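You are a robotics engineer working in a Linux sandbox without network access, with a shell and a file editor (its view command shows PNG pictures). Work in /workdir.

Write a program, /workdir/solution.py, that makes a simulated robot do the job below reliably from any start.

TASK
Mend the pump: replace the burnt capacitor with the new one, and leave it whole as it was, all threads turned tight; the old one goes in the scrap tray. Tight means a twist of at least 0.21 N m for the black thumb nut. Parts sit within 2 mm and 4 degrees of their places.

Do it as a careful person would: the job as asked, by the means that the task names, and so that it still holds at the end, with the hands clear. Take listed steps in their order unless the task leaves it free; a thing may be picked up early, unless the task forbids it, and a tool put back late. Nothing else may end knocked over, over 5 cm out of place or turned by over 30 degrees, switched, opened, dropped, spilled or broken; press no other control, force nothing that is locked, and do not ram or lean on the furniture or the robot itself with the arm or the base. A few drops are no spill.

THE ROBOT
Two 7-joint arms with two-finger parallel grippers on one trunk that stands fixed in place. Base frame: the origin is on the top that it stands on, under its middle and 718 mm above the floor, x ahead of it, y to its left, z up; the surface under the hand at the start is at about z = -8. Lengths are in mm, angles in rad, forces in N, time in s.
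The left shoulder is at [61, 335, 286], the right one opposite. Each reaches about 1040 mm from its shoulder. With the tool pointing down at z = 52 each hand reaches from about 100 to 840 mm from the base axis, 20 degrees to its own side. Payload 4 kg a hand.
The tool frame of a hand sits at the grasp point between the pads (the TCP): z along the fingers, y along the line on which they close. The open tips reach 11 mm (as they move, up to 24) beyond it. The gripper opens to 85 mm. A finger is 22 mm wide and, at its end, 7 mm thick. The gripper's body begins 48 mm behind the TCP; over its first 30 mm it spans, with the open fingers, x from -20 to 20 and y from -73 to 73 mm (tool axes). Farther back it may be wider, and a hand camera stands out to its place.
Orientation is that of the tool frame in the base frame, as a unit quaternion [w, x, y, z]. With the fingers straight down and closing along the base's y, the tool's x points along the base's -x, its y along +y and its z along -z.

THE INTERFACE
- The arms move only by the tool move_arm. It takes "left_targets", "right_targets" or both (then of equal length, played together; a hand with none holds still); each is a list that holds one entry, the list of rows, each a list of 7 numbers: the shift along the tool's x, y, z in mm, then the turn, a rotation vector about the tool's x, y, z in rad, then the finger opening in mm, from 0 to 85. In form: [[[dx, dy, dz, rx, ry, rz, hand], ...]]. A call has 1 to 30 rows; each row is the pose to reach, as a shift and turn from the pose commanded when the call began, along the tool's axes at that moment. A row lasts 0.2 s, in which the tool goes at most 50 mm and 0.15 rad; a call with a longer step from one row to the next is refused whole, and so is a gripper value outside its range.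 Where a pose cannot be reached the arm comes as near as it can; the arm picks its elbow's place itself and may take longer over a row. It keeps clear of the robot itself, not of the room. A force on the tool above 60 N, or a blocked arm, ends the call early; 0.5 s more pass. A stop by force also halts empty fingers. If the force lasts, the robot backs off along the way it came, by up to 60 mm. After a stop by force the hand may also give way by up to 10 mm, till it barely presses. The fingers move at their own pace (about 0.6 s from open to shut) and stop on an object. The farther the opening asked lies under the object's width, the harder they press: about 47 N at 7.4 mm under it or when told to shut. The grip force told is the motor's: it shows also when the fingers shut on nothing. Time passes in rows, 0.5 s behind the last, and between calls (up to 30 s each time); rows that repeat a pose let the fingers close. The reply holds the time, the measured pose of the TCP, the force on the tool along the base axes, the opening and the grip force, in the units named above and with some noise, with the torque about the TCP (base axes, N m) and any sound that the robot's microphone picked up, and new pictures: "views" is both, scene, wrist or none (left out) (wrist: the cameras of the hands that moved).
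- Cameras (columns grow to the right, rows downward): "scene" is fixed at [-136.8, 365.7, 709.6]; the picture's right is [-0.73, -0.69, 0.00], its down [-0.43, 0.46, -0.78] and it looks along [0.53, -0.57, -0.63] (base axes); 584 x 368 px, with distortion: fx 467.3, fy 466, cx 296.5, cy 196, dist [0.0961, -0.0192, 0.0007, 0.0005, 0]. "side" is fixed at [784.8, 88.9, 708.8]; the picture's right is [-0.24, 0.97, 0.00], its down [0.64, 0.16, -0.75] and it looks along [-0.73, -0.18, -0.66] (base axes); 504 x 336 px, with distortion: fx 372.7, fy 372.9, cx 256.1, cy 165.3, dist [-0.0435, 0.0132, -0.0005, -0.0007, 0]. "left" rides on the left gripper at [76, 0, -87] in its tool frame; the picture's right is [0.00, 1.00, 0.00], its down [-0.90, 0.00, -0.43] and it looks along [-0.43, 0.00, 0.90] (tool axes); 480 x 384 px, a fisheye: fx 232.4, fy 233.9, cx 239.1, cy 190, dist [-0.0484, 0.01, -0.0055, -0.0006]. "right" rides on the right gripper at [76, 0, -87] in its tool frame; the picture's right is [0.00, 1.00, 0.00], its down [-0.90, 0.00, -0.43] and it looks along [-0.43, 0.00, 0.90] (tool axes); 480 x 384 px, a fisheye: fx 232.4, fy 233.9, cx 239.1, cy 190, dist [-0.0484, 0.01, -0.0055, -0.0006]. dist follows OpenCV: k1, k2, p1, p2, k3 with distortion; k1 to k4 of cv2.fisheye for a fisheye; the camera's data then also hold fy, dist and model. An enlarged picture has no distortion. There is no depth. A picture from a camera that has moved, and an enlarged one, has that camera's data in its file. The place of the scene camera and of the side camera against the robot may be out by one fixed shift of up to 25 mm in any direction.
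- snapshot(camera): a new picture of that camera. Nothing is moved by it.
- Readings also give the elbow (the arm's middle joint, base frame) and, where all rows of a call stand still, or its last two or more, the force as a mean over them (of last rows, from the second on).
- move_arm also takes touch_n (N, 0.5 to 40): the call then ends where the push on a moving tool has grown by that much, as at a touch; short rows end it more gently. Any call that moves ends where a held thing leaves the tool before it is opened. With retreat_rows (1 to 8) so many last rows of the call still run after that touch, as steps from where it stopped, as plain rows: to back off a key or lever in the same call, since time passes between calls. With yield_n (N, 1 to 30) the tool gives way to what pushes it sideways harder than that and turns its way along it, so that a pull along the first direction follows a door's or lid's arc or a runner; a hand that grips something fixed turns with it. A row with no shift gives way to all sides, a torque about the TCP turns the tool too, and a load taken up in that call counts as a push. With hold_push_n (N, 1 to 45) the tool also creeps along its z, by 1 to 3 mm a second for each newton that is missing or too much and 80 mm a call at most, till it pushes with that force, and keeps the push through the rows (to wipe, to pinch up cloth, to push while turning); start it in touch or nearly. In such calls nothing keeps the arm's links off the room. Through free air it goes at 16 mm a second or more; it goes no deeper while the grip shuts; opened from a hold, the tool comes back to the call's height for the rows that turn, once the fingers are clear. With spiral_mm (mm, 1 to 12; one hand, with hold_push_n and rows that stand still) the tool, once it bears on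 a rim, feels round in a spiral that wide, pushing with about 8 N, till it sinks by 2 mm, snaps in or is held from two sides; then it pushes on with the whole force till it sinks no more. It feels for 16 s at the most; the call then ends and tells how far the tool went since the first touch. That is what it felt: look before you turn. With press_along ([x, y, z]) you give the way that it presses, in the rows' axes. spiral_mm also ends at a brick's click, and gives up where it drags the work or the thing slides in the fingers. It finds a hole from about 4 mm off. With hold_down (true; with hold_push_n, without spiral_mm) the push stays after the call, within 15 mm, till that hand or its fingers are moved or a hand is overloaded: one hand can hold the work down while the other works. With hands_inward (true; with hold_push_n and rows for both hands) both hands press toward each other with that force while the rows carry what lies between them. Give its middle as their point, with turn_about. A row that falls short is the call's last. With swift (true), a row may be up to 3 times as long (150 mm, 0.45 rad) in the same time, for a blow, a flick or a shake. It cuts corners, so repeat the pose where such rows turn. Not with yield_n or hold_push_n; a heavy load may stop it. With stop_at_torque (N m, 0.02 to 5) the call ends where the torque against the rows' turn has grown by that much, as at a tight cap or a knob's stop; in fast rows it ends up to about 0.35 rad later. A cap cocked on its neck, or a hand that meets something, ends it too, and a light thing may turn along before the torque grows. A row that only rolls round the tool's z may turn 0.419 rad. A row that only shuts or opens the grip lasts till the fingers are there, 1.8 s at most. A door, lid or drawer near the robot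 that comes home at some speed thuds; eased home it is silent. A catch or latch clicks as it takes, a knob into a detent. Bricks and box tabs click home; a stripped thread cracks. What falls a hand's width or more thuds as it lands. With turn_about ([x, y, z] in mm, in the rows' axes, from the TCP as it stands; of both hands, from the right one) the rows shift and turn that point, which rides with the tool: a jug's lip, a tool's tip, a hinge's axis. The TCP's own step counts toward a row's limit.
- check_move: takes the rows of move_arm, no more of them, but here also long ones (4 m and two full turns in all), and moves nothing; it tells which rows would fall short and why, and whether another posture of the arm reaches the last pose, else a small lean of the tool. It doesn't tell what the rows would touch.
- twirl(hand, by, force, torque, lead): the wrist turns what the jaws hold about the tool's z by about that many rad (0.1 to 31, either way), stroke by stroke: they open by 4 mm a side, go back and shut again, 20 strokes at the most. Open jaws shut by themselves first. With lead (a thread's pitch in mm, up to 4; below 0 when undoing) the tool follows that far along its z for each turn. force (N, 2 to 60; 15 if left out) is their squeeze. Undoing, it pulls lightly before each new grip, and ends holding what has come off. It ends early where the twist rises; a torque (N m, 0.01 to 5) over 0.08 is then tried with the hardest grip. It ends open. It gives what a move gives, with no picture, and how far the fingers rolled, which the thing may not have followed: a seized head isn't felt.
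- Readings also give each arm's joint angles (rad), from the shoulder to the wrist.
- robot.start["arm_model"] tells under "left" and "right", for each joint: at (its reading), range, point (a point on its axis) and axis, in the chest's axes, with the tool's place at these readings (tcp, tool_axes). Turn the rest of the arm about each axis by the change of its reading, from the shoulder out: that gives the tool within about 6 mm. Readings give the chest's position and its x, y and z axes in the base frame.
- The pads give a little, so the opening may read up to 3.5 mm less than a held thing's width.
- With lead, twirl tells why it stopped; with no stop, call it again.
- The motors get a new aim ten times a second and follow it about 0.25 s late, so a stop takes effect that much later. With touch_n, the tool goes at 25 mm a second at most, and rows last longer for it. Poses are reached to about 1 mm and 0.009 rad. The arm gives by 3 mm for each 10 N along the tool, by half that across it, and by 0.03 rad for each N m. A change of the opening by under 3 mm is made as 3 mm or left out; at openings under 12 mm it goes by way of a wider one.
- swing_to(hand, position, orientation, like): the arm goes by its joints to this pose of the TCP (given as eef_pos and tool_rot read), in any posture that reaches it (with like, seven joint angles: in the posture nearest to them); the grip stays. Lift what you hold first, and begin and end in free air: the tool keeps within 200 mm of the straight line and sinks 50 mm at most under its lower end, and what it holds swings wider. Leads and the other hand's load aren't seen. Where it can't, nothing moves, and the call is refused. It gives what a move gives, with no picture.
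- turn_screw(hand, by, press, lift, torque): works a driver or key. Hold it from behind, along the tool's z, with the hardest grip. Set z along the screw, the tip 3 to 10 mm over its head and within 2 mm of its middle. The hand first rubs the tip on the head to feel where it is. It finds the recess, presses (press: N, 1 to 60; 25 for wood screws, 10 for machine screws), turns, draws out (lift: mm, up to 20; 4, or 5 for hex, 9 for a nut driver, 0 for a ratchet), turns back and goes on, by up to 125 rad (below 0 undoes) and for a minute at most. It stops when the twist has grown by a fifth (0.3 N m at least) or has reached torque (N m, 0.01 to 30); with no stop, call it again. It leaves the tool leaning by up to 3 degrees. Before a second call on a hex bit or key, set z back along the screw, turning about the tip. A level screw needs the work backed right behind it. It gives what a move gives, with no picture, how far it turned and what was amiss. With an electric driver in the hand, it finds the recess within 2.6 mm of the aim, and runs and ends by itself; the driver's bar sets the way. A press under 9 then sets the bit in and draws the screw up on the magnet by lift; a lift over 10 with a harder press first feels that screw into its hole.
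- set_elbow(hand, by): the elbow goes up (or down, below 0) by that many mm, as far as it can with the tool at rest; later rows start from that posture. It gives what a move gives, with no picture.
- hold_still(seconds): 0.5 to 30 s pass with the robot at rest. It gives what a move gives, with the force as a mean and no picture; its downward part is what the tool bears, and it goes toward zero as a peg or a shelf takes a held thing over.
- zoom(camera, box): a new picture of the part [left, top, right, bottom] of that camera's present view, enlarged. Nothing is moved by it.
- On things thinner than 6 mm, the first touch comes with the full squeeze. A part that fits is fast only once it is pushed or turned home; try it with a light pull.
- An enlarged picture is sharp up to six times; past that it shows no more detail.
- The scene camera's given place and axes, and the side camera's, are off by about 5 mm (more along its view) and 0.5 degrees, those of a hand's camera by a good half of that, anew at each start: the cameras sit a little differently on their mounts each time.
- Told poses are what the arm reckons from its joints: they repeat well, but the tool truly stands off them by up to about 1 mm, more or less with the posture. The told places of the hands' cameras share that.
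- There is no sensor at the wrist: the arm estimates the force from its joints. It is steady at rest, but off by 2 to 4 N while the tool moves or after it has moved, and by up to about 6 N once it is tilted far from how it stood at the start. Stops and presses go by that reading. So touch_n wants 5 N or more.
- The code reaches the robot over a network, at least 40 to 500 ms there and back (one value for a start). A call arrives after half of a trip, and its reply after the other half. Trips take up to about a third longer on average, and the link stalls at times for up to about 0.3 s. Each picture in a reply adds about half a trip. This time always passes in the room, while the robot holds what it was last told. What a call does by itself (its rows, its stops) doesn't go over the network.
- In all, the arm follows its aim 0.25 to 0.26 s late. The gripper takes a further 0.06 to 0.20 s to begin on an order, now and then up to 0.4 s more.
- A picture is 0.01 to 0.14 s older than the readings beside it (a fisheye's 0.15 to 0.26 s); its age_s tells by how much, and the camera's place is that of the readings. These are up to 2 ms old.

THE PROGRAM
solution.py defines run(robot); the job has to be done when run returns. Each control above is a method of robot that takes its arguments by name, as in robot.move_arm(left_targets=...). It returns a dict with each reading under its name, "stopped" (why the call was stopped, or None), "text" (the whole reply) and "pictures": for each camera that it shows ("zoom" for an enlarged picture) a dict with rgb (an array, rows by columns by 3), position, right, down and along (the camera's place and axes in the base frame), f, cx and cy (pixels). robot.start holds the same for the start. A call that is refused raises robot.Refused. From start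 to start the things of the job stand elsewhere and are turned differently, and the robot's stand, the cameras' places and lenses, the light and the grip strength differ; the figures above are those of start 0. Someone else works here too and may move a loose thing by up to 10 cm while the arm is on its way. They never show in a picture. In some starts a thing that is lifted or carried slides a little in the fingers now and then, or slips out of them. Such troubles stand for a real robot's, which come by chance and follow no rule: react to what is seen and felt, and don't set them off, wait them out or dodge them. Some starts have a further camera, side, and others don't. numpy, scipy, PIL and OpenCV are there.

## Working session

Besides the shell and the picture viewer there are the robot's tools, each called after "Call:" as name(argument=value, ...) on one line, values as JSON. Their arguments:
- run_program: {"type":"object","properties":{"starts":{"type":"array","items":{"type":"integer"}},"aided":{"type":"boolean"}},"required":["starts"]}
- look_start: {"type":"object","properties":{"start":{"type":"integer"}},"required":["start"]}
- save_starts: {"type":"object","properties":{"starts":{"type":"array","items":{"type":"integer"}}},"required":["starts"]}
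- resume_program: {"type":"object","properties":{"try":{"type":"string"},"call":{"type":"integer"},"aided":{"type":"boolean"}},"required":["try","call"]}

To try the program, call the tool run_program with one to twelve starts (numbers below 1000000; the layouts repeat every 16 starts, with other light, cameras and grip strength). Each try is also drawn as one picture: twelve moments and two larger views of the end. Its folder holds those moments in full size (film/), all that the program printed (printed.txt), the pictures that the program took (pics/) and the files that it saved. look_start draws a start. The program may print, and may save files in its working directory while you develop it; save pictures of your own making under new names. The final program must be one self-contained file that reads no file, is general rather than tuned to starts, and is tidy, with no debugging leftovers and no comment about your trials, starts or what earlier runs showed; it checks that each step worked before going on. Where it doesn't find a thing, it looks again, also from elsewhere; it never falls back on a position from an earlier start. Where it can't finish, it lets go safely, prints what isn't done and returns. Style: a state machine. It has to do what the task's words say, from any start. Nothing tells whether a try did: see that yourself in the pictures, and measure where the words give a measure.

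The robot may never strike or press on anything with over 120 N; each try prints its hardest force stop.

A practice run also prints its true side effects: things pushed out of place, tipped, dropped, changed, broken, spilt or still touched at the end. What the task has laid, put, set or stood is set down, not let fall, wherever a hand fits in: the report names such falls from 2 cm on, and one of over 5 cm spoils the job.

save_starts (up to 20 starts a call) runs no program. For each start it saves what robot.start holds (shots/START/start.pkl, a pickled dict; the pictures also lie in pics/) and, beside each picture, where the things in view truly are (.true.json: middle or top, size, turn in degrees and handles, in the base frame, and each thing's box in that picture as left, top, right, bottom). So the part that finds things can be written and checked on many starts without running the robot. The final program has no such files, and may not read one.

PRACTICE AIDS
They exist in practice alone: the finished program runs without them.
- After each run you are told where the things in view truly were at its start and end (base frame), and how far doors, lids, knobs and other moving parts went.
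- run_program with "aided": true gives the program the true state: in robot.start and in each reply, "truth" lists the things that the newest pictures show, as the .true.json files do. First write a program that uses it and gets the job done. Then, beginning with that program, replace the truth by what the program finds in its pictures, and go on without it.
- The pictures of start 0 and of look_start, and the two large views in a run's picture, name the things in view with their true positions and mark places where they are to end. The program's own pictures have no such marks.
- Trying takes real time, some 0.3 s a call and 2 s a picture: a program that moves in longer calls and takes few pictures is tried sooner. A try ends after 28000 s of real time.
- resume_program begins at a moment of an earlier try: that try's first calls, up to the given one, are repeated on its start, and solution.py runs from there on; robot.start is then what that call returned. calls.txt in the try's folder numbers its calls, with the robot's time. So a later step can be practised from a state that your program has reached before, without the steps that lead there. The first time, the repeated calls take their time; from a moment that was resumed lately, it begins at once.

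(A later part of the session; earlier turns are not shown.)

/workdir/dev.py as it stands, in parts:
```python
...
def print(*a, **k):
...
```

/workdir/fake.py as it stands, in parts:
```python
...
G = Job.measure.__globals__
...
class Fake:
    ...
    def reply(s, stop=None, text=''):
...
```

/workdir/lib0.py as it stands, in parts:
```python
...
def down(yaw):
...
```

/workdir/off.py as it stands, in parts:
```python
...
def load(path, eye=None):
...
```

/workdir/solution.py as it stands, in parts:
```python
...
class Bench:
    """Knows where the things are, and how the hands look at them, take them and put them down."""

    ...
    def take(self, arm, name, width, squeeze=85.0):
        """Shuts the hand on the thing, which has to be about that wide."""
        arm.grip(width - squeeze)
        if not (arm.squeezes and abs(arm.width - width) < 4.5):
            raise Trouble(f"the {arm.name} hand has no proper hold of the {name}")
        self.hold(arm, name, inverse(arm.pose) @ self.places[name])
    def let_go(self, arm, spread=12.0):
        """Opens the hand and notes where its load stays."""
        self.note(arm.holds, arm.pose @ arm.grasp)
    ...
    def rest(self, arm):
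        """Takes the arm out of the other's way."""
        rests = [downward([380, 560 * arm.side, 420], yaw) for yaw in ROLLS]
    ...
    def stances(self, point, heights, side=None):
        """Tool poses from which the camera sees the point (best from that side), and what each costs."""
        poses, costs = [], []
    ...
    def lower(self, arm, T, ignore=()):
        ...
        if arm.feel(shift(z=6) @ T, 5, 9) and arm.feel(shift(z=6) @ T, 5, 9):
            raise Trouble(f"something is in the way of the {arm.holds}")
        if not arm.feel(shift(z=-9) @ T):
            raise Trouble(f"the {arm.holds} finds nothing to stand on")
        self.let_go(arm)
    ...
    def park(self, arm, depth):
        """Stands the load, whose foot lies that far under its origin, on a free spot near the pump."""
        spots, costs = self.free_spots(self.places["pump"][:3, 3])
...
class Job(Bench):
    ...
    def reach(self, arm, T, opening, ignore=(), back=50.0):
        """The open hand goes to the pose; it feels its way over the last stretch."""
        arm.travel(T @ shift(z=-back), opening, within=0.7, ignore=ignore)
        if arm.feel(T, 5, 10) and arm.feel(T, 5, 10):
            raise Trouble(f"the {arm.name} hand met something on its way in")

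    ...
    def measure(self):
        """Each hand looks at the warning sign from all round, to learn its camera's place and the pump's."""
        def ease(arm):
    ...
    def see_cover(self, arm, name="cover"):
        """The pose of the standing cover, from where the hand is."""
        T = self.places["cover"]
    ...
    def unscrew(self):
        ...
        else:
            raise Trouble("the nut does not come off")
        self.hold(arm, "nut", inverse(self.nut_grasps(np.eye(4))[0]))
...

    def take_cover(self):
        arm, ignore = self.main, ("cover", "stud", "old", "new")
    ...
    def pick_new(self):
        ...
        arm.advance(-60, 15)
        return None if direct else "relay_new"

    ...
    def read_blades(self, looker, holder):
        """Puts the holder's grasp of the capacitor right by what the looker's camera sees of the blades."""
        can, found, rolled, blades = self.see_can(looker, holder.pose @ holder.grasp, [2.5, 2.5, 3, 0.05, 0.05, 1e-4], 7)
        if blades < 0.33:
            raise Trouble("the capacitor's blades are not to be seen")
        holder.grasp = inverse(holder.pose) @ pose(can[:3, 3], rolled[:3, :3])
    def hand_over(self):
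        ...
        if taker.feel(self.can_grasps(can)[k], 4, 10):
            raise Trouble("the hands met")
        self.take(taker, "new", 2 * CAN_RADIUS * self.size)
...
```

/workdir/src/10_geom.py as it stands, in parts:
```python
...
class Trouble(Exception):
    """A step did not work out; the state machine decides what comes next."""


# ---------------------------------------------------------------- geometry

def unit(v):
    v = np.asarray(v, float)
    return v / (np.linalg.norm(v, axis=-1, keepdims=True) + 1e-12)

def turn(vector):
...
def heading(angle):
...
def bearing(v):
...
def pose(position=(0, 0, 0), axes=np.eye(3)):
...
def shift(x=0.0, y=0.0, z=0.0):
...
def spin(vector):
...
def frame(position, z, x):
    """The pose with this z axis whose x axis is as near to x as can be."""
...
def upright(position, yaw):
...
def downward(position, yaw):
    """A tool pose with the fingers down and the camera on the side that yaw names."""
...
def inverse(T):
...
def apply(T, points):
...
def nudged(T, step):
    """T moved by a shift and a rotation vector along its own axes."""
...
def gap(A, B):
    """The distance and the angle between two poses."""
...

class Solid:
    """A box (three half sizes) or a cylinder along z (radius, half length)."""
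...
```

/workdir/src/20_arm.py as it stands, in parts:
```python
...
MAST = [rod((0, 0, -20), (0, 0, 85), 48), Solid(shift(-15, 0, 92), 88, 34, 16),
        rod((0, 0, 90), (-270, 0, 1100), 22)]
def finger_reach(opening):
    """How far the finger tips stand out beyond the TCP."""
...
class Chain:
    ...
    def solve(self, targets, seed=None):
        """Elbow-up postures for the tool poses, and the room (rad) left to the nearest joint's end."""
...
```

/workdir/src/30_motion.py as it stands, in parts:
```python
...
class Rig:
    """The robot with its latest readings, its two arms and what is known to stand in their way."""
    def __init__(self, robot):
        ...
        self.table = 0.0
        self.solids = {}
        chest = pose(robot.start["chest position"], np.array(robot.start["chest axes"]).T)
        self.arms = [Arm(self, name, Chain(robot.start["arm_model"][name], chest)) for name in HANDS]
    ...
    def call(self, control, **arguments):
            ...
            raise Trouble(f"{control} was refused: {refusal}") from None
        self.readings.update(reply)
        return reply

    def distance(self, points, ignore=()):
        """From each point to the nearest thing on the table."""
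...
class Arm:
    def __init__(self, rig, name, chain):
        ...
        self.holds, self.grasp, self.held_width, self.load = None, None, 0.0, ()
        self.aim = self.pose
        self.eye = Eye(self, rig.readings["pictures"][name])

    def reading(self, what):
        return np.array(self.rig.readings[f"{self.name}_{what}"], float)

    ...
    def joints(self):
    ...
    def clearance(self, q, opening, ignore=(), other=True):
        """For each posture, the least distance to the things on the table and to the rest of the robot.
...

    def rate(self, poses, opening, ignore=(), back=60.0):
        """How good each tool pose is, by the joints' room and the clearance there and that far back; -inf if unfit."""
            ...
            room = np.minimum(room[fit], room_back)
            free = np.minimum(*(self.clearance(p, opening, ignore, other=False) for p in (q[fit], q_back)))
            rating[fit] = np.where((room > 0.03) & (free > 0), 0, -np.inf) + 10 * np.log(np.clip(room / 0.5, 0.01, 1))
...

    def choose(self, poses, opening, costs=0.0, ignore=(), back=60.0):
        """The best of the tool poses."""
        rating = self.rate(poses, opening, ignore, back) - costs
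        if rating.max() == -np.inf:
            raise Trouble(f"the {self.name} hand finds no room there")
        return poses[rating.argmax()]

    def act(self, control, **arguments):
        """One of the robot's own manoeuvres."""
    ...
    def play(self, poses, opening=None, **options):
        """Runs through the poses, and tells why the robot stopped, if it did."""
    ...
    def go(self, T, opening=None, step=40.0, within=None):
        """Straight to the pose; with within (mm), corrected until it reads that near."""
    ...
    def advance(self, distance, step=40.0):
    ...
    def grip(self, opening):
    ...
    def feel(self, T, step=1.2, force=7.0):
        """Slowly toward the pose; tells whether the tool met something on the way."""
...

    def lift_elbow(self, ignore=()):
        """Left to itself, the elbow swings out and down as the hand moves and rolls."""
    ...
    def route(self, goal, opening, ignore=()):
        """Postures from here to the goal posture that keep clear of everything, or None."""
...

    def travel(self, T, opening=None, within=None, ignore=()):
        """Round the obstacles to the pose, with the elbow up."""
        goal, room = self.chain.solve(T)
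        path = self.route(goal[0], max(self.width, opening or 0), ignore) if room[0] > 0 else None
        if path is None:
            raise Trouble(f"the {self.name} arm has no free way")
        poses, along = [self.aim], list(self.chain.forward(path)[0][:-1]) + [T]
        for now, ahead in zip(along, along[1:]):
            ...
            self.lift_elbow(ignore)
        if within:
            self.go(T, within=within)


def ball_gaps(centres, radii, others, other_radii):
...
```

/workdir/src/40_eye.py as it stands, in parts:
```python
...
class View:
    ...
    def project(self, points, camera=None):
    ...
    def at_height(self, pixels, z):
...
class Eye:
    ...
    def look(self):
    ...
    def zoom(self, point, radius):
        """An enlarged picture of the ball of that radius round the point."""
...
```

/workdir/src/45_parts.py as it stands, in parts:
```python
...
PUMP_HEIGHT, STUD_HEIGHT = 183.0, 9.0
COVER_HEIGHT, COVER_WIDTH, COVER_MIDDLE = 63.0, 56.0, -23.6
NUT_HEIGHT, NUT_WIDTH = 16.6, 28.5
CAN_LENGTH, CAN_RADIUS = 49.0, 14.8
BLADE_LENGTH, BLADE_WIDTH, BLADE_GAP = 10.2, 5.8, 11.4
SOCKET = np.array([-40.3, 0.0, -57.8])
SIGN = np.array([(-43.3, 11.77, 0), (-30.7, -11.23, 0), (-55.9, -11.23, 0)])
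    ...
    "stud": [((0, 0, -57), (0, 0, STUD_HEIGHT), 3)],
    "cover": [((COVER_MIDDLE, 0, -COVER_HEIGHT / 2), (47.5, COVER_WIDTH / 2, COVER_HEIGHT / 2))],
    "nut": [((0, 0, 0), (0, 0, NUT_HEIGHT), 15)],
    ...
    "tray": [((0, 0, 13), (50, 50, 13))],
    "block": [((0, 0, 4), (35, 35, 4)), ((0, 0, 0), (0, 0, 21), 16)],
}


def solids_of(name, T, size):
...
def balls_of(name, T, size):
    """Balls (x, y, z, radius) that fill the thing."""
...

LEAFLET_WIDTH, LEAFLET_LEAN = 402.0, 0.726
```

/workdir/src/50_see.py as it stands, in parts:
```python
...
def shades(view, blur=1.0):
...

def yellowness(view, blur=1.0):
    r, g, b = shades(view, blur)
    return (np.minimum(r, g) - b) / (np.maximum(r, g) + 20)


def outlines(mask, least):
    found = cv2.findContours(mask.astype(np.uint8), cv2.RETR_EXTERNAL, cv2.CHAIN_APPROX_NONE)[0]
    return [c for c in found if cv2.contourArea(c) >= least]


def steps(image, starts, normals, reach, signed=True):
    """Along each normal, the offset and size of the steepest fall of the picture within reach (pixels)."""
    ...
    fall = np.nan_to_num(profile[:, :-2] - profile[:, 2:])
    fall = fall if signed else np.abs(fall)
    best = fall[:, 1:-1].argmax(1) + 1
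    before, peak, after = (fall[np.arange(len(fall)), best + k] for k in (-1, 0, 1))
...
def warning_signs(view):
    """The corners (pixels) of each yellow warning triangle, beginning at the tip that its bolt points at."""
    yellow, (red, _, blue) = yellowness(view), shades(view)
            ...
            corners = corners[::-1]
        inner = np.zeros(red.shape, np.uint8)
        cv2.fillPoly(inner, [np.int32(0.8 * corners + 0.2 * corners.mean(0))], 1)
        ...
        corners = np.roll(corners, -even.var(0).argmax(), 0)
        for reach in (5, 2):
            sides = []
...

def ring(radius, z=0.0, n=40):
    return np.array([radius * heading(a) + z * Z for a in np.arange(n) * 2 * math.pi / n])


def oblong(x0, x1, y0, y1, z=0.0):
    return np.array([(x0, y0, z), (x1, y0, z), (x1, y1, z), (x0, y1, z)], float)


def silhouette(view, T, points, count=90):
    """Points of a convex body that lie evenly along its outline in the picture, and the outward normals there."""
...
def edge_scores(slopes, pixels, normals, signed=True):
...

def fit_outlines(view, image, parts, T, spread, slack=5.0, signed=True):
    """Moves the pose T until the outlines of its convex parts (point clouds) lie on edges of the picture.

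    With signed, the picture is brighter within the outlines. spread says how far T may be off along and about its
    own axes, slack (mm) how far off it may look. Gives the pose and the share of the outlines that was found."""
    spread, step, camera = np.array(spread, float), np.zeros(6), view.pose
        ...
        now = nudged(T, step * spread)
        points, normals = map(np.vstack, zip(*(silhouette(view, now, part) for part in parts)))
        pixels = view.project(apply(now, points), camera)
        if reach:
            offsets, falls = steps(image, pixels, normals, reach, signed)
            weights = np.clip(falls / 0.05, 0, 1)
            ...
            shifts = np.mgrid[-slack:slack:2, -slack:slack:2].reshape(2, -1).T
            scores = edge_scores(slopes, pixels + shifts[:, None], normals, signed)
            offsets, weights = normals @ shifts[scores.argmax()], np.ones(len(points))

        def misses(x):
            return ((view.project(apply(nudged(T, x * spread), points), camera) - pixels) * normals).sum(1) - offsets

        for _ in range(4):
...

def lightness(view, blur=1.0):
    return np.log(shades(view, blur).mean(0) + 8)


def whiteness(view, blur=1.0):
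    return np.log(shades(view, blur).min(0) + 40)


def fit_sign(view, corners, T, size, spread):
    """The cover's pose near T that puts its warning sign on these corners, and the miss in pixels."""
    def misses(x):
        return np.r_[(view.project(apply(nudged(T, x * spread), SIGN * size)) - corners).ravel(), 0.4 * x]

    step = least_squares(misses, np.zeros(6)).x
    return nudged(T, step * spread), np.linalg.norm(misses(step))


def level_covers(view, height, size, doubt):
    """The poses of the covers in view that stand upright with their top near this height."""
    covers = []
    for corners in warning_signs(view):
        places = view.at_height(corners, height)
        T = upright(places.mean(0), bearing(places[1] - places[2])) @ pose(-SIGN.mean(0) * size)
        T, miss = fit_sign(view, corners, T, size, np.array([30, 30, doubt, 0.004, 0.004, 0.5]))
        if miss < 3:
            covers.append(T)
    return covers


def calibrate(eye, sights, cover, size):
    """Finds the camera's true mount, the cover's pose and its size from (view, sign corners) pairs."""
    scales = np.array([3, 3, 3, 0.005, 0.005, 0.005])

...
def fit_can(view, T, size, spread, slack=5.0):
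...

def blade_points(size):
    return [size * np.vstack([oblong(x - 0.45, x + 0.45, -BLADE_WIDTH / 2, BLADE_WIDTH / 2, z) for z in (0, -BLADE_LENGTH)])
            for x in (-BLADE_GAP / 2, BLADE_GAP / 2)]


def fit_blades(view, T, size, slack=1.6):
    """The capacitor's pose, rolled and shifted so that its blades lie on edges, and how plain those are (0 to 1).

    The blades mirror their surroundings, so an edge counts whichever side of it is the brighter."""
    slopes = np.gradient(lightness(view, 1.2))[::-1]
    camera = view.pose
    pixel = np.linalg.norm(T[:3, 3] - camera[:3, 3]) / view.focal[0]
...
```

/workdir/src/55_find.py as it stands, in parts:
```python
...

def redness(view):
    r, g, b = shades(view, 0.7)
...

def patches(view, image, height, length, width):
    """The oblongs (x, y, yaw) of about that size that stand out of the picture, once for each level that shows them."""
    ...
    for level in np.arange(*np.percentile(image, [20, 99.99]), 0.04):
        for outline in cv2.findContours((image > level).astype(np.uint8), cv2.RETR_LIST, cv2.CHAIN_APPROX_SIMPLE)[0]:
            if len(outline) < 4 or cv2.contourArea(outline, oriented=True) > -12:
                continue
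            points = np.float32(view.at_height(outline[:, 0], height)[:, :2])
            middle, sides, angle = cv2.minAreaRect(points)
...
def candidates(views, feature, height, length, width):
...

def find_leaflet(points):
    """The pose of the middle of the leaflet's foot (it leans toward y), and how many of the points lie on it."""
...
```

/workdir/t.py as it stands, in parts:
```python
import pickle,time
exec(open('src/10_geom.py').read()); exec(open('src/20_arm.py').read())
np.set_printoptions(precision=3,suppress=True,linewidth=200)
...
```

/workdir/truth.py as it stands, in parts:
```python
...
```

View /workdir/view/a.png

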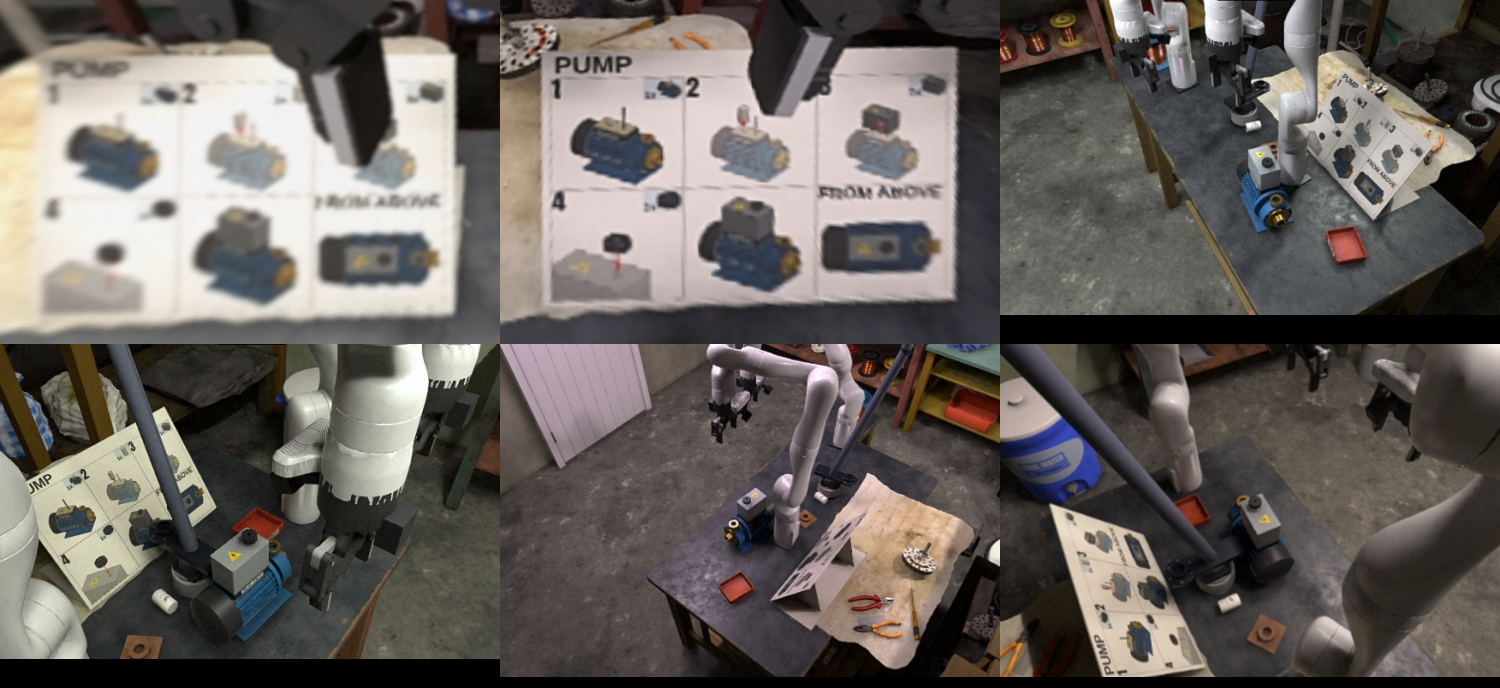

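```bash
cd /workdir && python3 - <<'EOF'
import re
def sub(f, a, b):
    s = open(f).read(); assert s.count(a) == 1, (f, a, s.count(a)); open(f, 'w').write(s.replace(a, b))

sub('src/10_geom.py', '''    """A step did not work out; the state machine decides what comes next."""
''', '''    """A step did not work out; the state machine decides what comes next."""


class Missing(Trouble):
    def __init__(self, name):
        super().__init__(f"the {name} is not where it was")
        self.name = name
''')

# parts
sub('src/45_parts.py', '''NUT_HEIGHT, NUT_WIDTH = 16.6, 28.5''', '''NUT_HEIGHT, NUT_WIDTH, NUT_BORE = 16.6, 28.5, 6.3''')
sub('src/45_parts.py', '''10.2, 5.8, 11.4
SOCKET = np.array([-40.3, 0.0, -57.8])''', '''10.2, 5.8, 11.7
SOCKET, BOARD = np.array([-42.1, 0.0, -57.8]), np.array([-24.0, 0.0, -57.8])
BOARD_LENGTH, BOARD_WIDTH = 87.5, 49.2
LEAFLET_WIDTH, LEAFLET_LEAN = 402.0, math.radians(30)''')
sub('src/45_parts.py', '''
LEAFLET_WIDTH, LEAFLET_LEAN = 402.0, 0.726
''', '''

def blade_points(size):
    return [size * np.vstack([oblong(x * X + z * Z, 0.9, BLADE_WIDTH) for z in (0, -BLADE_LENGTH)])
            for x in (-BLADE_GAP / 2, BLADE_GAP / 2)]


def slot_points(size):
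    """The brass rims of the two slots in the board."""
    return [size * oblong(SOCKET + x * X, 4.5, 9.6) for x in (-BLADE_GAP / 2, BLADE_GAP / 2)]
''')
sub('src/45_parts.py', '''((0, 0, 0), (0, 0, 21), 16)],
''', '''((0, 0, 0), (0, 0, 21), 16)],
    "leaflet": [((0, 82 + 14 * k, 20 + 38 * k), (222, 100 - 11 * k, 20)) for k in range(7)],
''')
sub('src/10_geom.py', '''class Solid:''', '''def ring(radius, z=0.0, n=40):
    return np.array([radius * heading(a) + z * Z for a in np.arange(n) * 2 * math.pi / n])


def oblong(middle, length, width):
    return middle + np.array([(-1, -1, 0), (1, -1, 0), (1, 1, 0), (-1, 1, 0)]) * (length / 2, width / 2, 0)


class Solid:''')

s = open('src/50_see.py').read()
def cut(s, a, b): return s[:s.index(a)] + s[s.index(b):]
s = cut(s, 'def ring(', 'def silhouette(')
s = cut(s, 'def blade_points(', 'def fit_blades(')
s = cut(s, 'def lightness(', 'def fit_sign(')
s = cut(s, "        inner = np.zeros(red.shape", "        for reach in (5, 2):")
s = s.replace('''    """The corners (pixels) of each yellow warning triangle, beginning at the tip that its bolt points at."""''', '''    """The corners (pixels) of each yellow warning triangle."""''')
s = s.replace('''def yellowness(view, blur=1.0):
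    r, g, b = shades(view, blur)
    return (np.minimum(r, g) - b) / (np.maximum(r, g) + 20)


def outlines(mask, least):
    found = cv2.findContours(mask.astype(np.uint8), cv2.RETR_EXTERNAL, cv2.CHAIN_APPROX_NONE)[0]
    return [c for c in found if cv2.contourArea(c) >= least]
''', '''def lightness(view, blur=1.0):
    return np.log(shades(view, blur).mean(0) + 8)


def darkness(view):
    return -lightness(view)


def whiteness(view):
    return np.log(shades(view, 0.8).min(0) + 40)


def yellowness(view):
    r, g, b = shades(view)
    return (np.minimum(r, g) - b) / (np.maximum(r, g) + 20)


def redness(view):
    r, g, b = shades(view, 0.8)
    return 2.5 * (r - g) / (r + g + b + 30)


def brownness(view):
    r, g, b = shades(view, 0.8)
    return 4 * np.minimum(r - b, 2 * (g - b)) / (r + g + b + 30)


def outlines(mask, least):
    """The outer outlines of the mask's patches that cover at least so many pixels."""
    found = cv2.findContours(mask.astype(np.uint8), cv2.RETR_LIST, cv2.CHAIN_APPROX_SIMPLE)[0]
    return [outline for outline in found if -cv2.contourArea(outline, oriented=True) >= least]
''')
s = s.replace('''def fit_outlines(view, image, parts, T, spread, slack=5.0, signed=True):
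    """Moves the pose T until the outlines of its convex parts (point clouds) lie on edges of the picture.

    With signed, the picture is brighter within the outlines. spread says how far T may be off along and about its
    own axes, slack (mm) how far off it may look. Gives the pose and the share of the outlines that was found."""''', '''def fit_outlines(view, image, bright, T, spread, slack=5.0, dark=()):
    """Moves the pose T until the outlines of its bright and dark convex parts (point clouds) lie on edges.

    spread says how far T may be off along and about its own axes, slack (mm) how far off it may look.
    Gives the pose and the share of the outlines that was found."""''')
s = s.replace('''        points, normals = map(np.vstack, zip(*(silhouette(view, now, part) for part in parts)))
        pixels = view.project(apply(now, points), camera)''', '''        points, normals = map(np.vstack, zip(*(silhouette(view, now, part) for part in [*bright, *dark])))
        normals[90 * len(bright):] *= -1
        pixels = view.project(apply(now, points), camera)''')
s = s.replace("steps(image, pixels, normals, reach, signed)", "steps(image, pixels, normals, reach)").replace("normals, signed)\n            offsets, weights", "normals)\n            offsets, weights")
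s = s.replace("def steps(image, starts, normals, reach, signed=True):", "def steps(image, starts, normals, reach):").replace("    fall = fall if signed else np.abs(fall)\n", "")
a, b = s.index('def fit_sign('), s.index('def calibrate(')
s = s[:a] + '''def sign_near(view, T, size):
    """The corners, in the order of SIGN, of the warning sign that looks most like that of a cover at T, or None."""
    expected = view.project(apply(T, SIGN * size))
    signs = [np.roll(corners, k, 0) for corners in warning_signs(view) for k in range(3)]
    return min(signs, key=lambda corners: np.linalg.norm(corners - expected), default=None)


def fit_sign(view, corners, T, size, spread):
    """The cover's pose near T that puts its warning sign on these corners, and the miss in pixels."""
    def misses(x):
        return np.r_[(view.project(apply(nudged(T, x * spread), SIGN * size)) - corners).ravel(), 0.4 * x]

    step = least_squares(misses, np.zeros(6)).x
    return nudged(T, step * spread), np.linalg.norm(misses(step))


def level_cover(view, height, size, doubt):
    """The pose of a cover in view that stands upright with its top near this height, or None."""
    slopes = np.gradient(lightness(view, 2.5))[::-1]
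    top = size * oblong(COVER_MIDDLE * X, COVER_LENGTH, COVER_WIDTH)
    best, cover = 0.2, None
    for corners in (np.roll(corners, k, 0) for corners in warning_signs(view) for k in range(3)):
        places = view.at_height(corners, height)
        T = upright(places.mean(0), bearing(places[1] - places[2])) @ pose(-SIGN.mean(0) * size)
        T, miss = fit_sign(view, corners, T, size, np.array([30, 30, doubt, 0.004, 0.004, 0.5]))
        points, normals = silhouette(view, T, top)
        score = edge_scores(slopes, view.project(apply(T, points)), normals, signed=False)
        if miss < 3 and score > best:
            best, cover = score, T
    return cover


''' + s[b:]
open('src/50_see.py', 'w').write(s)
sub('src/45_parts.py', "COVER_HEIGHT, COVER_WIDTH, COVER_MIDDLE = 63.0, 56.0, -23.6", "COVER_LENGTH, COVER_WIDTH, COVER_HEIGHT, COVER_MIDDLE = 94.7, 56.0, 63.0, -23.6")
sub('src/45_parts.py', "(47.5, COVER_WIDTH / 2, COVER_HEIGHT / 2)", "(COVER_LENGTH / 2, COVER_WIDTH / 2, COVER_HEIGHT / 2)")

s = open('src/55_find.py').read()
s = cut(s, 'def redness(', 'def patches(')
s = s.replace('''        for outline in cv2.findContours((image > level).astype(np.uint8), cv2.RETR_LIST, cv2.CHAIN_APPROX_SIMPLE)[0]:
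            if len(outline) < 4 or cv2.contourArea(outline, oriented=True) > -12:
                continue
''', '''        for outline in outlines(image > level, 12):
''')
s = s[:s.index('def find_leaflet')] + '''def find_leaflet(points, table):
    """The pose of the middle of the leaflet's foot (it leans toward y) if enough of the points lie on it, or None."""
    most, leaflet = 20, None
    for yaw in np.radians(np.arange(0, 360, 2)) if len(points) else ():
        T = upright(table * Z, yaw)
        along, depth, height = apply(inverse(T), points).T
        foot = depth - height * math.tan(LEAFLET_LEAN)
        near = (np.abs(foot[:, None] - foot) < 9) & (np.abs(along[:, None] - along) < 0.7 * LEAFLET_WIDTH)
        group = near[near.sum(1).argmax()]
        if group.sum() > most:
            most, leaflet = group.sum(), T @ shift(np.percentile(along[group], [2, 98]).mean(), foot[group].mean())
    return leaflet
'''
open('src/55_find.py', 'w').write(s)

# motion
sub('src/30_motion.py', '''    def rate(self, poses, opening, ignore=(), back=60.0):''', '''    def rate(self, poses, opening, ignore=(), back=60.0, other=False):''')
sub('src/30_motion.py', "self.clearance(p, opening, ignore, other=False) for p", "self.clearance(p, opening, ignore, other) for p")
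sub('src/30_motion.py', '''    def choose(self, poses, opening, costs=0.0, ignore=(), back=60.0):
        """The best of the tool poses."""
        rating = self.rate(poses, opening, ignore, back) - costs
        if rating.max() == -np.inf:
            raise Trouble(f"the {self.name} hand finds no room there")
        return poses[rating.argmax()]
''', '''    def ranked(self, poses, opening, costs=0.0, ignore=(), back=60.0, other=False):
        """The fit ones of the tool poses, the best first."""
        rating = self.rate(poses, opening, ignore, back, other) - costs
        if not np.any(rating > -np.inf):
            raise Trouble(f"the {self.name} hand finds no room there")
        return [poses[i] for i in np.argsort(-rating) if rating[i] > -np.inf]

    def choose(self, *arguments, **options):
        return self.ranked(*arguments, **options)[0]
''')
sub('src/30_motion.py', '''    def lift_elbow(self, ignore=()):''', '''    def seat(self, T, rim, sunk, doubt):
        """Pecks round the tool pose T, at which the load is home, until the load sinks to that height over it.

        Where it misses, it stands at the height of the rim; doubt is how far off T may be to the side."""
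        grid = np.mgrid[-4:4.1:0.25, -4:4.1:0.25].transpose(1, 2, 0)
        chance, height = np.exp(-(grid ** 2).sum(-1) / (2 * doubt ** 2)), rim + 1
        for _ in range(18):
            spot = shift(*grid.reshape(-1, 2)[ndimage.gaussian_filter(chance, 2.4).argmax()]) @ T
            self.go(shift(z=height + 3) @ spot, step=15, within=0.4)
            self.feel(shift(z=sunk - 5) @ spot, 1.0, 12)
            *miss, height = self.pose[:3, 3] - T[:3, 3]
            if height < sunk:
                return
            chance *= 1 - 0.8 * np.exp(-(np.linalg.norm(grid - miss, axis=-1) / 0.9) ** 4)
            self.go(shift(z=height + 5 - self.aim[2, 3] + T[2, 3]) @ self.aim)
        raise Trouble(f"the {self.holds} does not go in")

    def lift_elbow(self, ignore=()):''')
sub('src/30_motion.py', '''    def travel(self, T, opening=None, within=None, ignore=()):
        """Round the obstacles to the pose, with the elbow up."""
        goal, room = self.chain.solve(T)
        path = self.route(goal[0], max(self.width, opening or 0), ignore) if room[0] > 0 else None
        if path is None:
            raise Trouble(f"the {self.name} arm has no free way")
''', '''    def travel(self, goals, opening=None, within=None, ignore=()):
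        """Round the obstacles, with the elbow up, to the first of the goal poses that has a free way; gives it."""
        for T in np.reshape(goals, (-1, 4, 4))[:8]:
            goal, room = self.chain.solve(T)
            path = self.route(goal[0], max(self.width, opening or 0), ignore) if room[0] > 0 else None
            if path is not None:
                break
        else:
            raise Trouble(f"the {self.name} arm has no free way")
''')
sub('src/30_motion.py', '''        if within:
            self.go(T, within=within)
''', '''        if within:
            self.go(T, within=within)
        return T
''')
sub('src/30_motion.py', '''        self.readings.update(reply)
        return reply
''', '''        self.readings.update(reply)
        self.heard += [text for text in reply["text"].splitlines() if text.startswith("heard")]
        return reply
''')
sub('src/30_motion.py', '''        self.solids = {}
''', '''        self.solids, self.heard = {}, []
''')
EOF
cat fake.py t/dry.py; grep -h -B2 -A2 "heard" -r runs/011_start2/printed.txt runs/011_start2/calls.txt | head
```

```text
# kinematic stand-in for the robot, for dry runs of the planning
import sys; sys.path.insert(0,'/workdir')
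from off import *
import truth as _t, time
G = Job.measure.__globals__
def layout(st):
    t = {}
    for s in (st + 48, st + 32, st + 16, st):
        t.update({k: v for k, v in _t.truth(s).items() if 'centre' in v})
    for f in glob.glob(f'runs/*_start{st}/*.pkl'):
        if 's2' in f or 's3' in f or 'survey' in f:
            for k, v in pickle.load(open(f, 'rb')).get('truth', {}).items(): t.setdefault(k, v)
    return t
class Fake:
    class Refused(Exception): pass
    def __init__(s, st):
        s.start = pickle.load(open(f'shots/{st}/start.pkl', 'rb')); S = s.start
        chest = pose(S['chest position'], np.array(S['chest axes']).T)
        s.c = {h: Chain(S['arm_model'][h], chest) for h in HANDS}
        s.q = {h: np.array(S[h + '_joint angles']) for h in HANDS}; s.w = {h: 85.0 for h in HANDS}; s.f = {h: 0 for h in HANDS}
        s.aim = {h: s.c[h].forward(s.q[h])[0][0] for h in HANDS}; s.thing = {h: 0 for h in HANDS}; s.t = 0; s.job = None; s.worst = (1e9,); s.state = ''
    def reply(s, stop=None, text=''):
        r = dict(stopped=stop, text=text, clock=s.t)
        for h in HANDS:
            T = s.c[h].forward(s.q[h])[0][0]
            r.update({h + '_eef_pos': T[:3, 3], h + '_tool_rot': np.roll(Rotation.from_matrix(T[:3, :3]).as_quat(), 1), h + '_joint angles': s.q[h].copy(), h + '_grip_width': s.w[h], h + '_finger_force': s.f[h],
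                      h + '_wrist_force': np.zeros(3), h + '_moment': np.zeros(3)})
        return r
    def step(s, h, T1):
        c = s.c[h]; q = s.q[h]
        for _ in range(4):
            T, p, ax = c.forward(q); T = T[0]
            miss = np.r_[(T1[:3, 3] - T[:3, 3]) / 1000, turn_vector(T1[:3, :3] @ T[:3, :3].T)]
            if np.abs(miss).max() < 2e-5: break
            J = np.c_[np.cross(ax[0], T[:3, 3] - p[0]) / 1000, ax[0]].T; W = np.ones(7)
            for _ in range(2):
                dq = W * (J.T @ np.linalg.solve((J * W) @ J.T + 1e-6 * np.eye(6), miss))
                over = (q + dq > c.range[:, 1]) | (q + dq < c.range[:, 0])
                if not over.any(): break
                W[over] = 1e-6
            q = np.clip(q + dq, *c.range.T)
        s.q[h] = q
        return gap(c.forward(q)[0][0], T1)
    def move_arm(s, left_targets=None, right_targets=None, **o):
        h = 'left' if left_targets else 'right'; rows = np.array((left_targets or right_targets)[0]); A = s.aim[h]
        assert len(rows) <= 30
        Ts = [A] + [nudged(A, r) for r in rows]
        for a, b in zip(Ts, Ts[1:]):
            d, an = gap(a, b)
            if d > 50 or an > 0.15: raise s.Refused(f'step {d} {an}')
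        stop = None
        if 'touch_n' in o and gap(Ts[0], Ts[1])[0] < 1.3 and len(Ts) > 6: Ts = Ts[:-4]; stop = 'as was asked'
        for T in Ts[1:]:
            d, an = s.step(h, T); s.t += 0.2
            if d > 3 or an > 0.03: s.aim[h] = s.c[h].forward(s.q[h])[0][0]; return s.reply(None, 'out of reach')
        s.aim[h] = Ts[-1]; s.t += 0.6
        s.w[h] = max(rows[-1, 6], s.thing[h]); s.f[h] = 40 if rows[-1, 6] < s.thing[h] else 0
        if not s.f[h]: s.thing[h] = 0
        return s.reply(stop)
    def set_elbow(s, hand, by):
        arm = [a for a in s.job.rig.arms if a.name == hand][0]; s.q[hand] = np.clip(arm.posture, *s.c[hand].range.T); s.t += 2; s.elbows = getattr(s, 'elbows', 0) + 1
        return s.reply()
    def swing_to(s, hand, position, orientation, like):
        s.t += np.abs(s.q[hand] - like).max() / 0.3; s.q[hand] = np.array(like); s.elbows = getattr(s, 'elbows', 0) + 1
        return s.reply()
    def twirl(s, hand, by, **o):
        if by < 0: s.thing[hand] = s.w[hand] = 28.5 * s.job.size; s.f[hand] = 40
        else: s.thing[hand] = 0; s.w[hand] = 36; s.f[hand] = 0
        return s.reply('the twist rose')
    def check_move(s, **o): return s.reply()
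def make(st, end=1):
    r = Fake(st); job = r.job = Job(r); t = layout(st); rig = job.rig
    p = t['blue water pump']; job.size = s = p['size'][0] / 223; rig.table = z = p['foot_top_z'][0]
    job.note_pump(upright([*t['black thumb nut']['centre'][:2], z + 183 * s], math.radians(p['yaw'])), 'cover', 'nut')
    job.footprints += [apply(job.places['pump'], [u, v, 0])[:2] for u in (-75, 75) for v in (-54, 54)]
    for n, m in (('tray', 'scrap tray'), ('block', 'spares block')):
        if m in t: job.note(n, upright([*t[m]['centre'][:2], z], math.radians(t[m]['yaw']))); job.footprints.append(t[m]['centre'][:2])
    k = t.get('water pump leaflet')
    if k:
        L = upright(k['centre'], math.radians(k['yaw']))
        rig.solids['leaflet'] = [Solid(L @ spin([math.atan2(k['size'][2], k['size'][1]), 0, 0]), k['size'][0] / 2, math.hypot(*k['size'][1:]) / 2, 5), Solid(L @ shift(0, 45, -60), 197, 45, 60)]
        job.footprints += [apply(L, [u, -90, 0])[:2] for u in (-195, 195)]
    k = t['new capacitor']; job.footprints.append(k['centre'][:2])
    yaw = AXIS.get(st % 16, k['yaw'] + 90)
    job.note('new', frame([*k['centre'][:2], z + 14.8 * s], end * heading(math.radians(yaw)), Z) @ shift(z=-20 * s))
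    take = job.take
    def take2(arm, name, width, *a): r.thing[arm.name] = width; take(arm, name, width, *a)
    job.take = take2
    return r, job
AXIS = {1: -159, 7: -90}
Eye.zoom = Eye.look = lambda *a, **k: None
G['warning_signs'] = lambda v: []
G['print'] = lambda *a, **k: None
import sys; sys.path.insert(0,'/workdir')
from fake import *
import traceback
def dry(st):
    r,job=make(st)
    job.see_cover=lambda arm: job.places['cover']
    job.see_can=lambda arm,can,*a: (can,1,can,1)
    Eye.zoom=lambda s,*a: s.first
    G['warning_signs']=lambda v:[np.zeros((3,2))]
    G['calibrate']=lambda eye,sights,cover,size:(out.append(f'{eye.arm.name[0]}{len(sights)}'),(cover,size,0))[1]
    G['fit_sign']=lambda v,c,T,*a:(T,0)
    out=[]; t0=time.time()
    for state in 'measure unscrew park_nut lift_cover park_cover pull_old scrap_old pick_new hand_over plug_in fit_cover screw_on'.split():
        try:
            if getattr(job,state)(): out.append('RELAY'); break
        except Trouble as e:
            out.append(f'TROUBLE {state}: {e} @{[f.name for f in traceback.extract_tb(e.__traceback__)][1:]}'); break
        if state=='park_cover': out.append(f"nut {job.places['nut'][:2,3].round()} cover {job.places['cover'][:2,3].round()}")
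    print(st,job.main.name,round(r.t),getattr(r,'elbows',0),f'{time.time()-t0:.0f}s',*out,flush=True)
for st in map(int,sys.argv[1:]): dry(st)
```

```bash
cd /workdir && wc -l src/*.py && grep -n "def " src/30_motion.py src/50_see.py src/55_find.py | cut -c1-140 && python3 -c "import off" && grep -m2 "heard" runs/011_start2/log.txt | cut -c150-400
```

```text
  132 src/10_geom.py
  103 src/20_arm.py
  242 src/30_motion.py
   58 src/40_eye.py
   62 src/45_parts.py
  210 src/50_see.py
   65 src/55_find.py
   90 src/70_bench.py
  351 src/80_job.py
 1313 total
src/30_motion.py:8:    def __init__(self, robot):
src/30_motion.py:16:    def call(self, control, **arguments):
src/30_motion.py:25:    def distance(self, points, ignore=()):
src/30_motion.py:33:    def __init__(self, rig, name, chain):
src/30_motion.py:41:    def reading(self, what):
src/30_motion.py:45:    def pose(self):
src/30_motion.py:49:    def joints(self):
src/30_motion.py:53:    def width(self):
src/30_motion.py:57:    def squeezes(self):
src/30_motion.py:61:    def posture(self):
src/30_motion.py:67:    def balls(self):
src/30_motion.py:71:    def clearance(self, q, opening, ignore=(), other=True):
src/30_motion.py:87:    def rate(self, poses, opening, ignore=(), back=60.0, other=False):
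src/30_motion.py:100:    def ranked(self, poses, opening, costs=0.0, ignore=(), back=60.0, other=False):
src/30_motion.py:107:    def choose(self, *arguments, **options):
src/30_motion.py:110:    def act(self, control, **arguments):
src/30_motion.py:116:    def play(self, poses, opening=None, **options):
src/30_motion.py:133:    def go(self, T, opening=None, step=40.0, within=None):
src/30_motion.py:144:    def advance(self, distance, step=40.0):
src/30_motion.py:147:    def grip(self, opening):
src/30_motion.py:150:    def feel(self, T, step=1.2, force=7.0):
src/30_motion.py:157:    def seat(self, T, rim, sunk, doubt):
src/30_motion.py:174:    def lift_elbow(self, ignore=()):
src/30_motion.py:186:    def route(self, goal, opening, ignore=()):
src/30_motion.py:213:    def travel(self, goals, opening=None, within=None, ignore=()):
src/30_motion.py:238:def ball_gaps(centres, radii, others, other_radii):
src/50_see.py:5:def sample(image, pixels):
src/50_see.py:11:def shades(view, blur=1.0):
src/50_see.py:15:def lightness(view, blur=1.0):
src/50_see.py:19:def darkness(view):
src/50_see.py:23:def whiteness(view):
src/50_see.py:27:def yellowness(view):
src/50_see.py:32:def redness(view):
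src/50_see.py:37:def brownness(view):
src/50_see.py:42:def outlines(mask, least):
src/50_see.py:48:def steps(image, starts, normals, reach):
src/50_see.py:59:def warning_signs(view):
src/50_see.py:84:def silhouette(view, T, points, count=90):
src/50_see.py:98:def edge_scores(slopes, pixels, normals, signed=True):
src/50_see.py:106:def fit_outlines(view, image, bright, T, spread, slack=5.0, dark=()):
src/50_see.py:127:        def misses(x):
src/50_see.py:138:def sign_near(view, T, size):
src/50_see.py:145:def fit_sign(view, corners, T, size, spread):
src/50_see.py:147:    def misses(x):
src/50_see.py:154:def level_cover(view, height, size, doubt):
src/50_see.py:170:def calibrate(eye, sights, cover, size):
src/50_see.py:174:    def misses(x):
src/50_see.py:184:def fit_can(view, T, size, spread, slack=5.0):
src/50_see.py:189:def fit_blades(view, T, size, slack=1.6):
src/50_see.py:197:    def search(rolls, shifts):
src/55_find.py:5:def patches(view, image, height, length, width):
src/55_find.py:18:def candidates(views, feature, height, length, width):
src/55_find.py:34:def landmarks(views):
src/55_find.py:54:def find_leaflet(points, table):
.5/46.4 heard: pop
, -0.1, 1.8] M=[-0.06, -0.12, 0.2] w=28.5/46.8 the left tool went since the first touch: [-1.3, 3.8, -10.6] | heard: snap | stopped in row 5 (left hand): it sank and bears again, or is held from two sides; the commanded pose is now the measured one
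```

```bash
cd /workdir && cat > src/70_bench.py <<'EOF'


# ---------------------------------------------------------------- finding, taking and putting things

ROLLS = np.arange(12) * math.pi / 6
CANS = ("old", "new")

# What each thing shows from above: the quality by which it stands out, and an oblong (middle, length, width).
LOOKS = {
    "cover": (whiteness, COVER_MIDDLE * X, 98, 60),
    "pump": (whiteness, BOARD, BOARD_LENGTH, BOARD_WIDTH),
    "nut": (darkness, NUT_HEIGHT * Z, NUT_BORE, NUT_BORE),
    "new": (whiteness, 23 * Z, 52, 30),
    "old": (brownness, 23 * Z, 52, 30),
    "tray": (redness, 21 * Z, 102, 92),
    "block": (brownness, 9 * Z, 66, 66),
}


def lying(middle, yaw):
    """The pose of a capacitor that lies with its middle there."""
    return frame(middle, heading(yaw), Z) @ shift(z=-LOOKS["new"][1][2])


class Bench:
    """Knows where the things are, and how the hands look at them, take them and put them down."""

    def __init__(self, robot):
        self.rig = Rig(robot)
        self.main, self.helper = self.rig.arms
        self.size = 1.0
        self.places, self.fitted = {}, {"nut", "cover", "old"}
        self.false_leads = []
        self.footprints = [arm.chain.shoulder[:2] for arm in self.rig.arms] + [np.zeros(2)]

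    # -- where things are

    @property
    def socket(self):
        return self.places["pump"] @ pose(SOCKET * self.size)

    def middle(self, name):
        return apply(self.places[name], LOOKS[name][1] * self.size)

    def note(self, name, T):
        self.places[name] = T
        self.rig.solids[name] = solids_of(name, T, 1.0 if name in ("tray", "block", "leaflet") else self.size)

    def note_pump(self, T):
        for name in ("pump", "stud", *self.fitted):
            self.note(name, self.socket if name in CANS else T)

    def note_sighting(self, name, T):
        """Notes a thing by the pose of the oblong that it shows; of its two ways round, the one that it had."""
        yaw = bearing(T[:3, 0])
        if name in CANS:
            return self.note(name, lying(T[:3, 3], yaw))
        if name in self.places:
            yaw += math.pi * (T[:3, 0] @ self.places[name][:3, 0] < 0)
        T = upright(T[:3, 3], yaw) @ pose(-LOOKS[name][1] * self.size)
        self.note_pump(T) if name == "pump" or name in self.fitted else self.note(name, T)

    def on_table(self, points, margin):
        """Whether the points lie that far within the ring of things that are known to stand on the table."""
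        hull = cv2.convexHull(np.float32(self.footprints))
        return np.array([cv2.pointPolygonTest(hull, (float(p[0]), float(p[1])), True) > margin for p in points])

    # -- looking

    def rest(self, arm):
        """Takes the arm out of the other's way."""
        rests = [downward([380, 560 * arm.side, 420], yaw) for yaw in ROLLS]
        if np.linalg.norm(arm.pose[:3, 3] - rests[0][:3, 3]) > 30:
            arm.travel(arm.ranked(rests, 85))

    def stances(self, point, heights, side=None, ahead=0.0):
        """Tool poses from which the camera sees the point (best from that side), and what each costs."""
        poses, costs = [], []
        for yaw in ROLLS if side is None else bearing(side) + np.array([0, 0.4, -0.4, 0.8, -0.8, 1.3, -1.3]):
            for lean in (0 * X, 0.35 * X, -0.35 * X, 0.35 * Y, -0.35 * Y, 0.7 * X, -0.7 * X, 0.7 * Y, -0.7 * Y):
                for height in heights:
                    poses.append(downward(point, yaw) @ spin(lean) @ shift(x=-ahead, z=-height))
                    costs.append(20 * np.linalg.norm(lean) + 0.08 * (height - heights[0]))
        poses = np.array(poses)
        sights = (poses @ self.main.eye.mount)[:, :3, 3] - point
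        if side is not None:
            costs = costs + 60 * np.abs(unit(sights) @ side - 0.55)
        marks = point + sights[:, None] * np.linspace(0.25, 1, 10)[:, None]
        free = np.min([self.rig.distance(marks, (*CANS, "nut", "stud"))] + [s.distance(marks) for s in MAST], (0, 2))
        return poses, costs + 2 * np.clip(15 - free, 0, 30)

    def face(self, arm, point, heights=(70, 130, 200), side=None, ahead=0.0):
        """Brings the hand to where its camera sees the point."""
        poses, costs = self.stances(point, heights, side, ahead)
        self.rest(arm.other)
        arm.travel(arm.ranked(poses, 85, costs, back=0), None if arm.holds else 85)

    def peer(self, arm, point, T, ahead, height):
        """The same for a loaded hand that is to stay turned as in T: the point comes to lie ahead of the load."""
        poses = [pose(point, T[:3, :3]) @ shift(x=-ahead, z=-height - more) for more in (0, 40, 80)]
        if arm.rate(poses, arm.width, back=0).max() > -np.inf:
            arm.travel(arm.ranked(poses, arm.width, np.array([0, 8, 16]), back=0))
        else:
            self.face(arm, point, (height, height + 60), ahead=ahead)

    def looker(self, point):
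        """The hand that is best placed to look at the point."""
        poses, costs = self.stances(point, (70, 130, 200))
        return max(self.rig.arms, key=lambda arm: (arm.rate(poses, 85) - costs).max() - 20 * bool(arm.holds))

    def sightings(self, name, views, height=None):
        """Poses of the oblongs in the views that may be the thing, the likeliest first."""
        quality, _, length, width = LOOKS[name]
        height = self.middle(name)[2] if height is None else height
        found = candidates(views, quality, height, length * self.size, width * self.size)
        return [T for T, weight in found if weight > 1.5 and np.hypot(*T[:2, 3]) < 900
                and not any(name == what and np.linalg.norm(T[:3, 3] - lead) < 20 for what, lead in self.false_leads)]

    def spot(self, name, view, within):
        """Notes the thing where the view shows it, which has to be that near to its last place."""
        for T in self.sightings(name, [view]):
            if np.linalg.norm(T[:3, 3] - self.middle(name)) < within:
                return self.note_sighting(name, T)
        raise Missing(name)

    def search(self, name):
        """Looks for the thing from several places round where it was."""
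        name = "cover" if name == "pump" and "cover" in self.fitted else name
        last, views = self.middle(name), []
        arm = self.looker(last)
        for offset in (0 * X, *ring(70, n=4), *ring(170, n=6)):
            try:
                self.face(arm, last + offset, (240, 320), ahead=40)
            except Trouble:
                continue
            views.append(arm.eye.zoom(last + offset, 150))
            found = [T for T in self.sightings(name, views) if np.linalg.norm(T[:3, 3] - last) < 300]
            if found and len(views) > 1:
                return self.note_sighting(name, found[0])
        raise Missing(name)

    def see_cover(self, arm, radius=45.0, doubt=1.0):
        """The pose of the standing cover, from where the hand is."""
        T = self.places["cover"]
        cover = level_cover(arm.eye.zoom(apply(T, SIGN.mean(0) * self.size), radius), T[2, 3], self.size, doubt)
        if cover is None:
            raise Missing("cover")
        return cover

    def see_board(self, arm):
        """Notes the open pump by its board, from where the hand is."""
        view = arm.eye.zoom(self.middle("pump"), 60)
        slots = [] if self.fitted else slot_points(self.size)
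        T, found = fit_outlines(view, whiteness(view), [self.size * oblong(BOARD, BOARD_LENGTH, BOARD_WIDTH)],
                                self.places["pump"], [6, 6, 0.01, 1e-4, 1e-4, 0.06], 8, slots)
        if found < 0.5:
            raise Missing("pump")
        self.note_pump(T)

    def see_can(self, arm, can, spread, slack=5.0):
        """The new capacitor's pose by its body and by its blades, each with how plainly it was seen."""
        view = arm.eye.zoom(apply(can, 18 * Z), 45)
        seen, found = fit_can(view, can, self.size, spread, slack)
        return (seen, found, *fit_blades(view, seen, self.size))

    # -- taking and putting

    def hold(self, arm, name, grasp):
        arm.holds, arm.grasp, arm.held_width = name, grasp, arm.width
        arm.load = balls_of(name, grasp, self.size)
        self.rig.solids.pop(name, None)

    def reach(self, arm, T, opening, back=50.0):
        """The open hand goes to the pose; it feels its way over the last stretch."""
        arm.travel(T @ shift(z=-back), opening, within=0.7)
        if arm.feel(T, 5, 10) and arm.feel(T, 5, 10):
            raise Trouble(f"the {arm.name} hand met something on its way in")

    def take(self, arm, name, width, squeeze=85.0):
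        """Shuts the hand on the thing, which has to be about that wide."""
        arm.grip(width - squeeze)
        if not (arm.squeezes and abs(arm.width - width) < 4.5):
            raise Trouble(f"the {arm.name} hand has no proper hold of the {name}")
        self.hold(arm, name, inverse(arm.pose) @ self.places[name])

    def let_go(self, arm, spread=12.0):
        """Opens the hand and notes where its load stays."""
        self.note(arm.holds, arm.pose @ arm.grasp)
        arm.holds, arm.load = None, ()
        arm.grip(arm.width + spread)

    def free_spots(self, near, count=60):
        """The best free places on the table, and what each costs."""
        spots = np.array([(*(near[:2] + offset), self.rig.table)
                          for offset in np.mgrid[-390:391:30, -390:391:30].reshape(2, -1).T])
        spots = spots[self.on_table(spots, 30)]
        robot = [solid.distance(spots + 50 * Z) for solid in MAST]
        robot += [np.linalg.norm((spots - arm.chain.shoulder)[:, :2], axis=1) - 150 for arm in self.rig.arms]
        room = np.min([self.rig.distance(spots + 15 * Z), *robot], axis=0)
        costs = 0.04 * np.linalg.norm(spots - near, axis=1) + 0.3 * np.clip(90 - room, 0, None)
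        best = np.argsort(costs)[:count]
        return spots[best], costs[best]

    def lower(self, arm, poses):
        """Sets the load down where the first of the tool poses with a free way puts it, and lets go once it stands."""
        T = shift(z=-45) @ arm.travel(shift(z=45) @ poses)
        if arm.feel(shift(z=6) @ T, 5, 9) and arm.feel(shift(z=6) @ T, 5, 9):
            raise Trouble(f"something is in the way of the {arm.holds}")
        if not arm.feel(shift(z=-9) @ T):
            raise Trouble(f"the {arm.holds} finds nothing to stand on")
        self.let_go(arm)
        arm.go(shift(z=50) @ arm.aim)

    def park(self, arm, depth):
        """Stands the load, whose foot lies that far under its origin, on a free spot near the pump."""
        spots, costs = self.free_spots(self.places["pump"][:3, 3])
        middle = LOOKS[arm.holds][1] * (self.size, 0, 0)
        poses = [upright(spot + depth * Z, yaw) @ pose(-middle) @ inverse(arm.grasp) for spot in spots for yaw in ROLLS]
        self.lower(arm, arm.ranked(poses, 85, np.repeat(costs, len(ROLLS)), ("table",), other=True)[::3])
EOF
cat > src/75_grasps.py <<'EOF'


# ---------------------------------------------------------------- how the hands hold things

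NUT_GRIP, COVER_GRIP, CAN_GRIP = 13.5, 28.0, 18.0     # how far the finger tips reach down each thing


def from_above(T, size, top, grip, width, rolls):
    """Tool poses that take a thing by its top, which is a point in its own frame."""
    T = T @ pose(top * size) @ shift(z=finger_reach(width * size) - grip * size)
    return np.array([T @ downward((0, 0, 0), roll) for roll in rolls])


def nut_grasps(T, size):
    return from_above(T, size, NUT_HEIGHT * Z, NUT_GRIP, NUT_WIDTH, ROLLS)


def cover_grasps(T, size):
    return from_above(T, size, COVER_MIDDLE * X, COVER_GRIP, COVER_WIDTH, (math.pi, 0))


def top_grasps(T, size):
    return from_above(T, size, CAN_LENGTH * Z, CAN_GRIP, 2 * CAN_RADIUS, (math.pi, 0))


def lying_grasps(can, size, way):
    """Tool poses that take a lying capacitor, what each costs, and how wide it is between the fingers.

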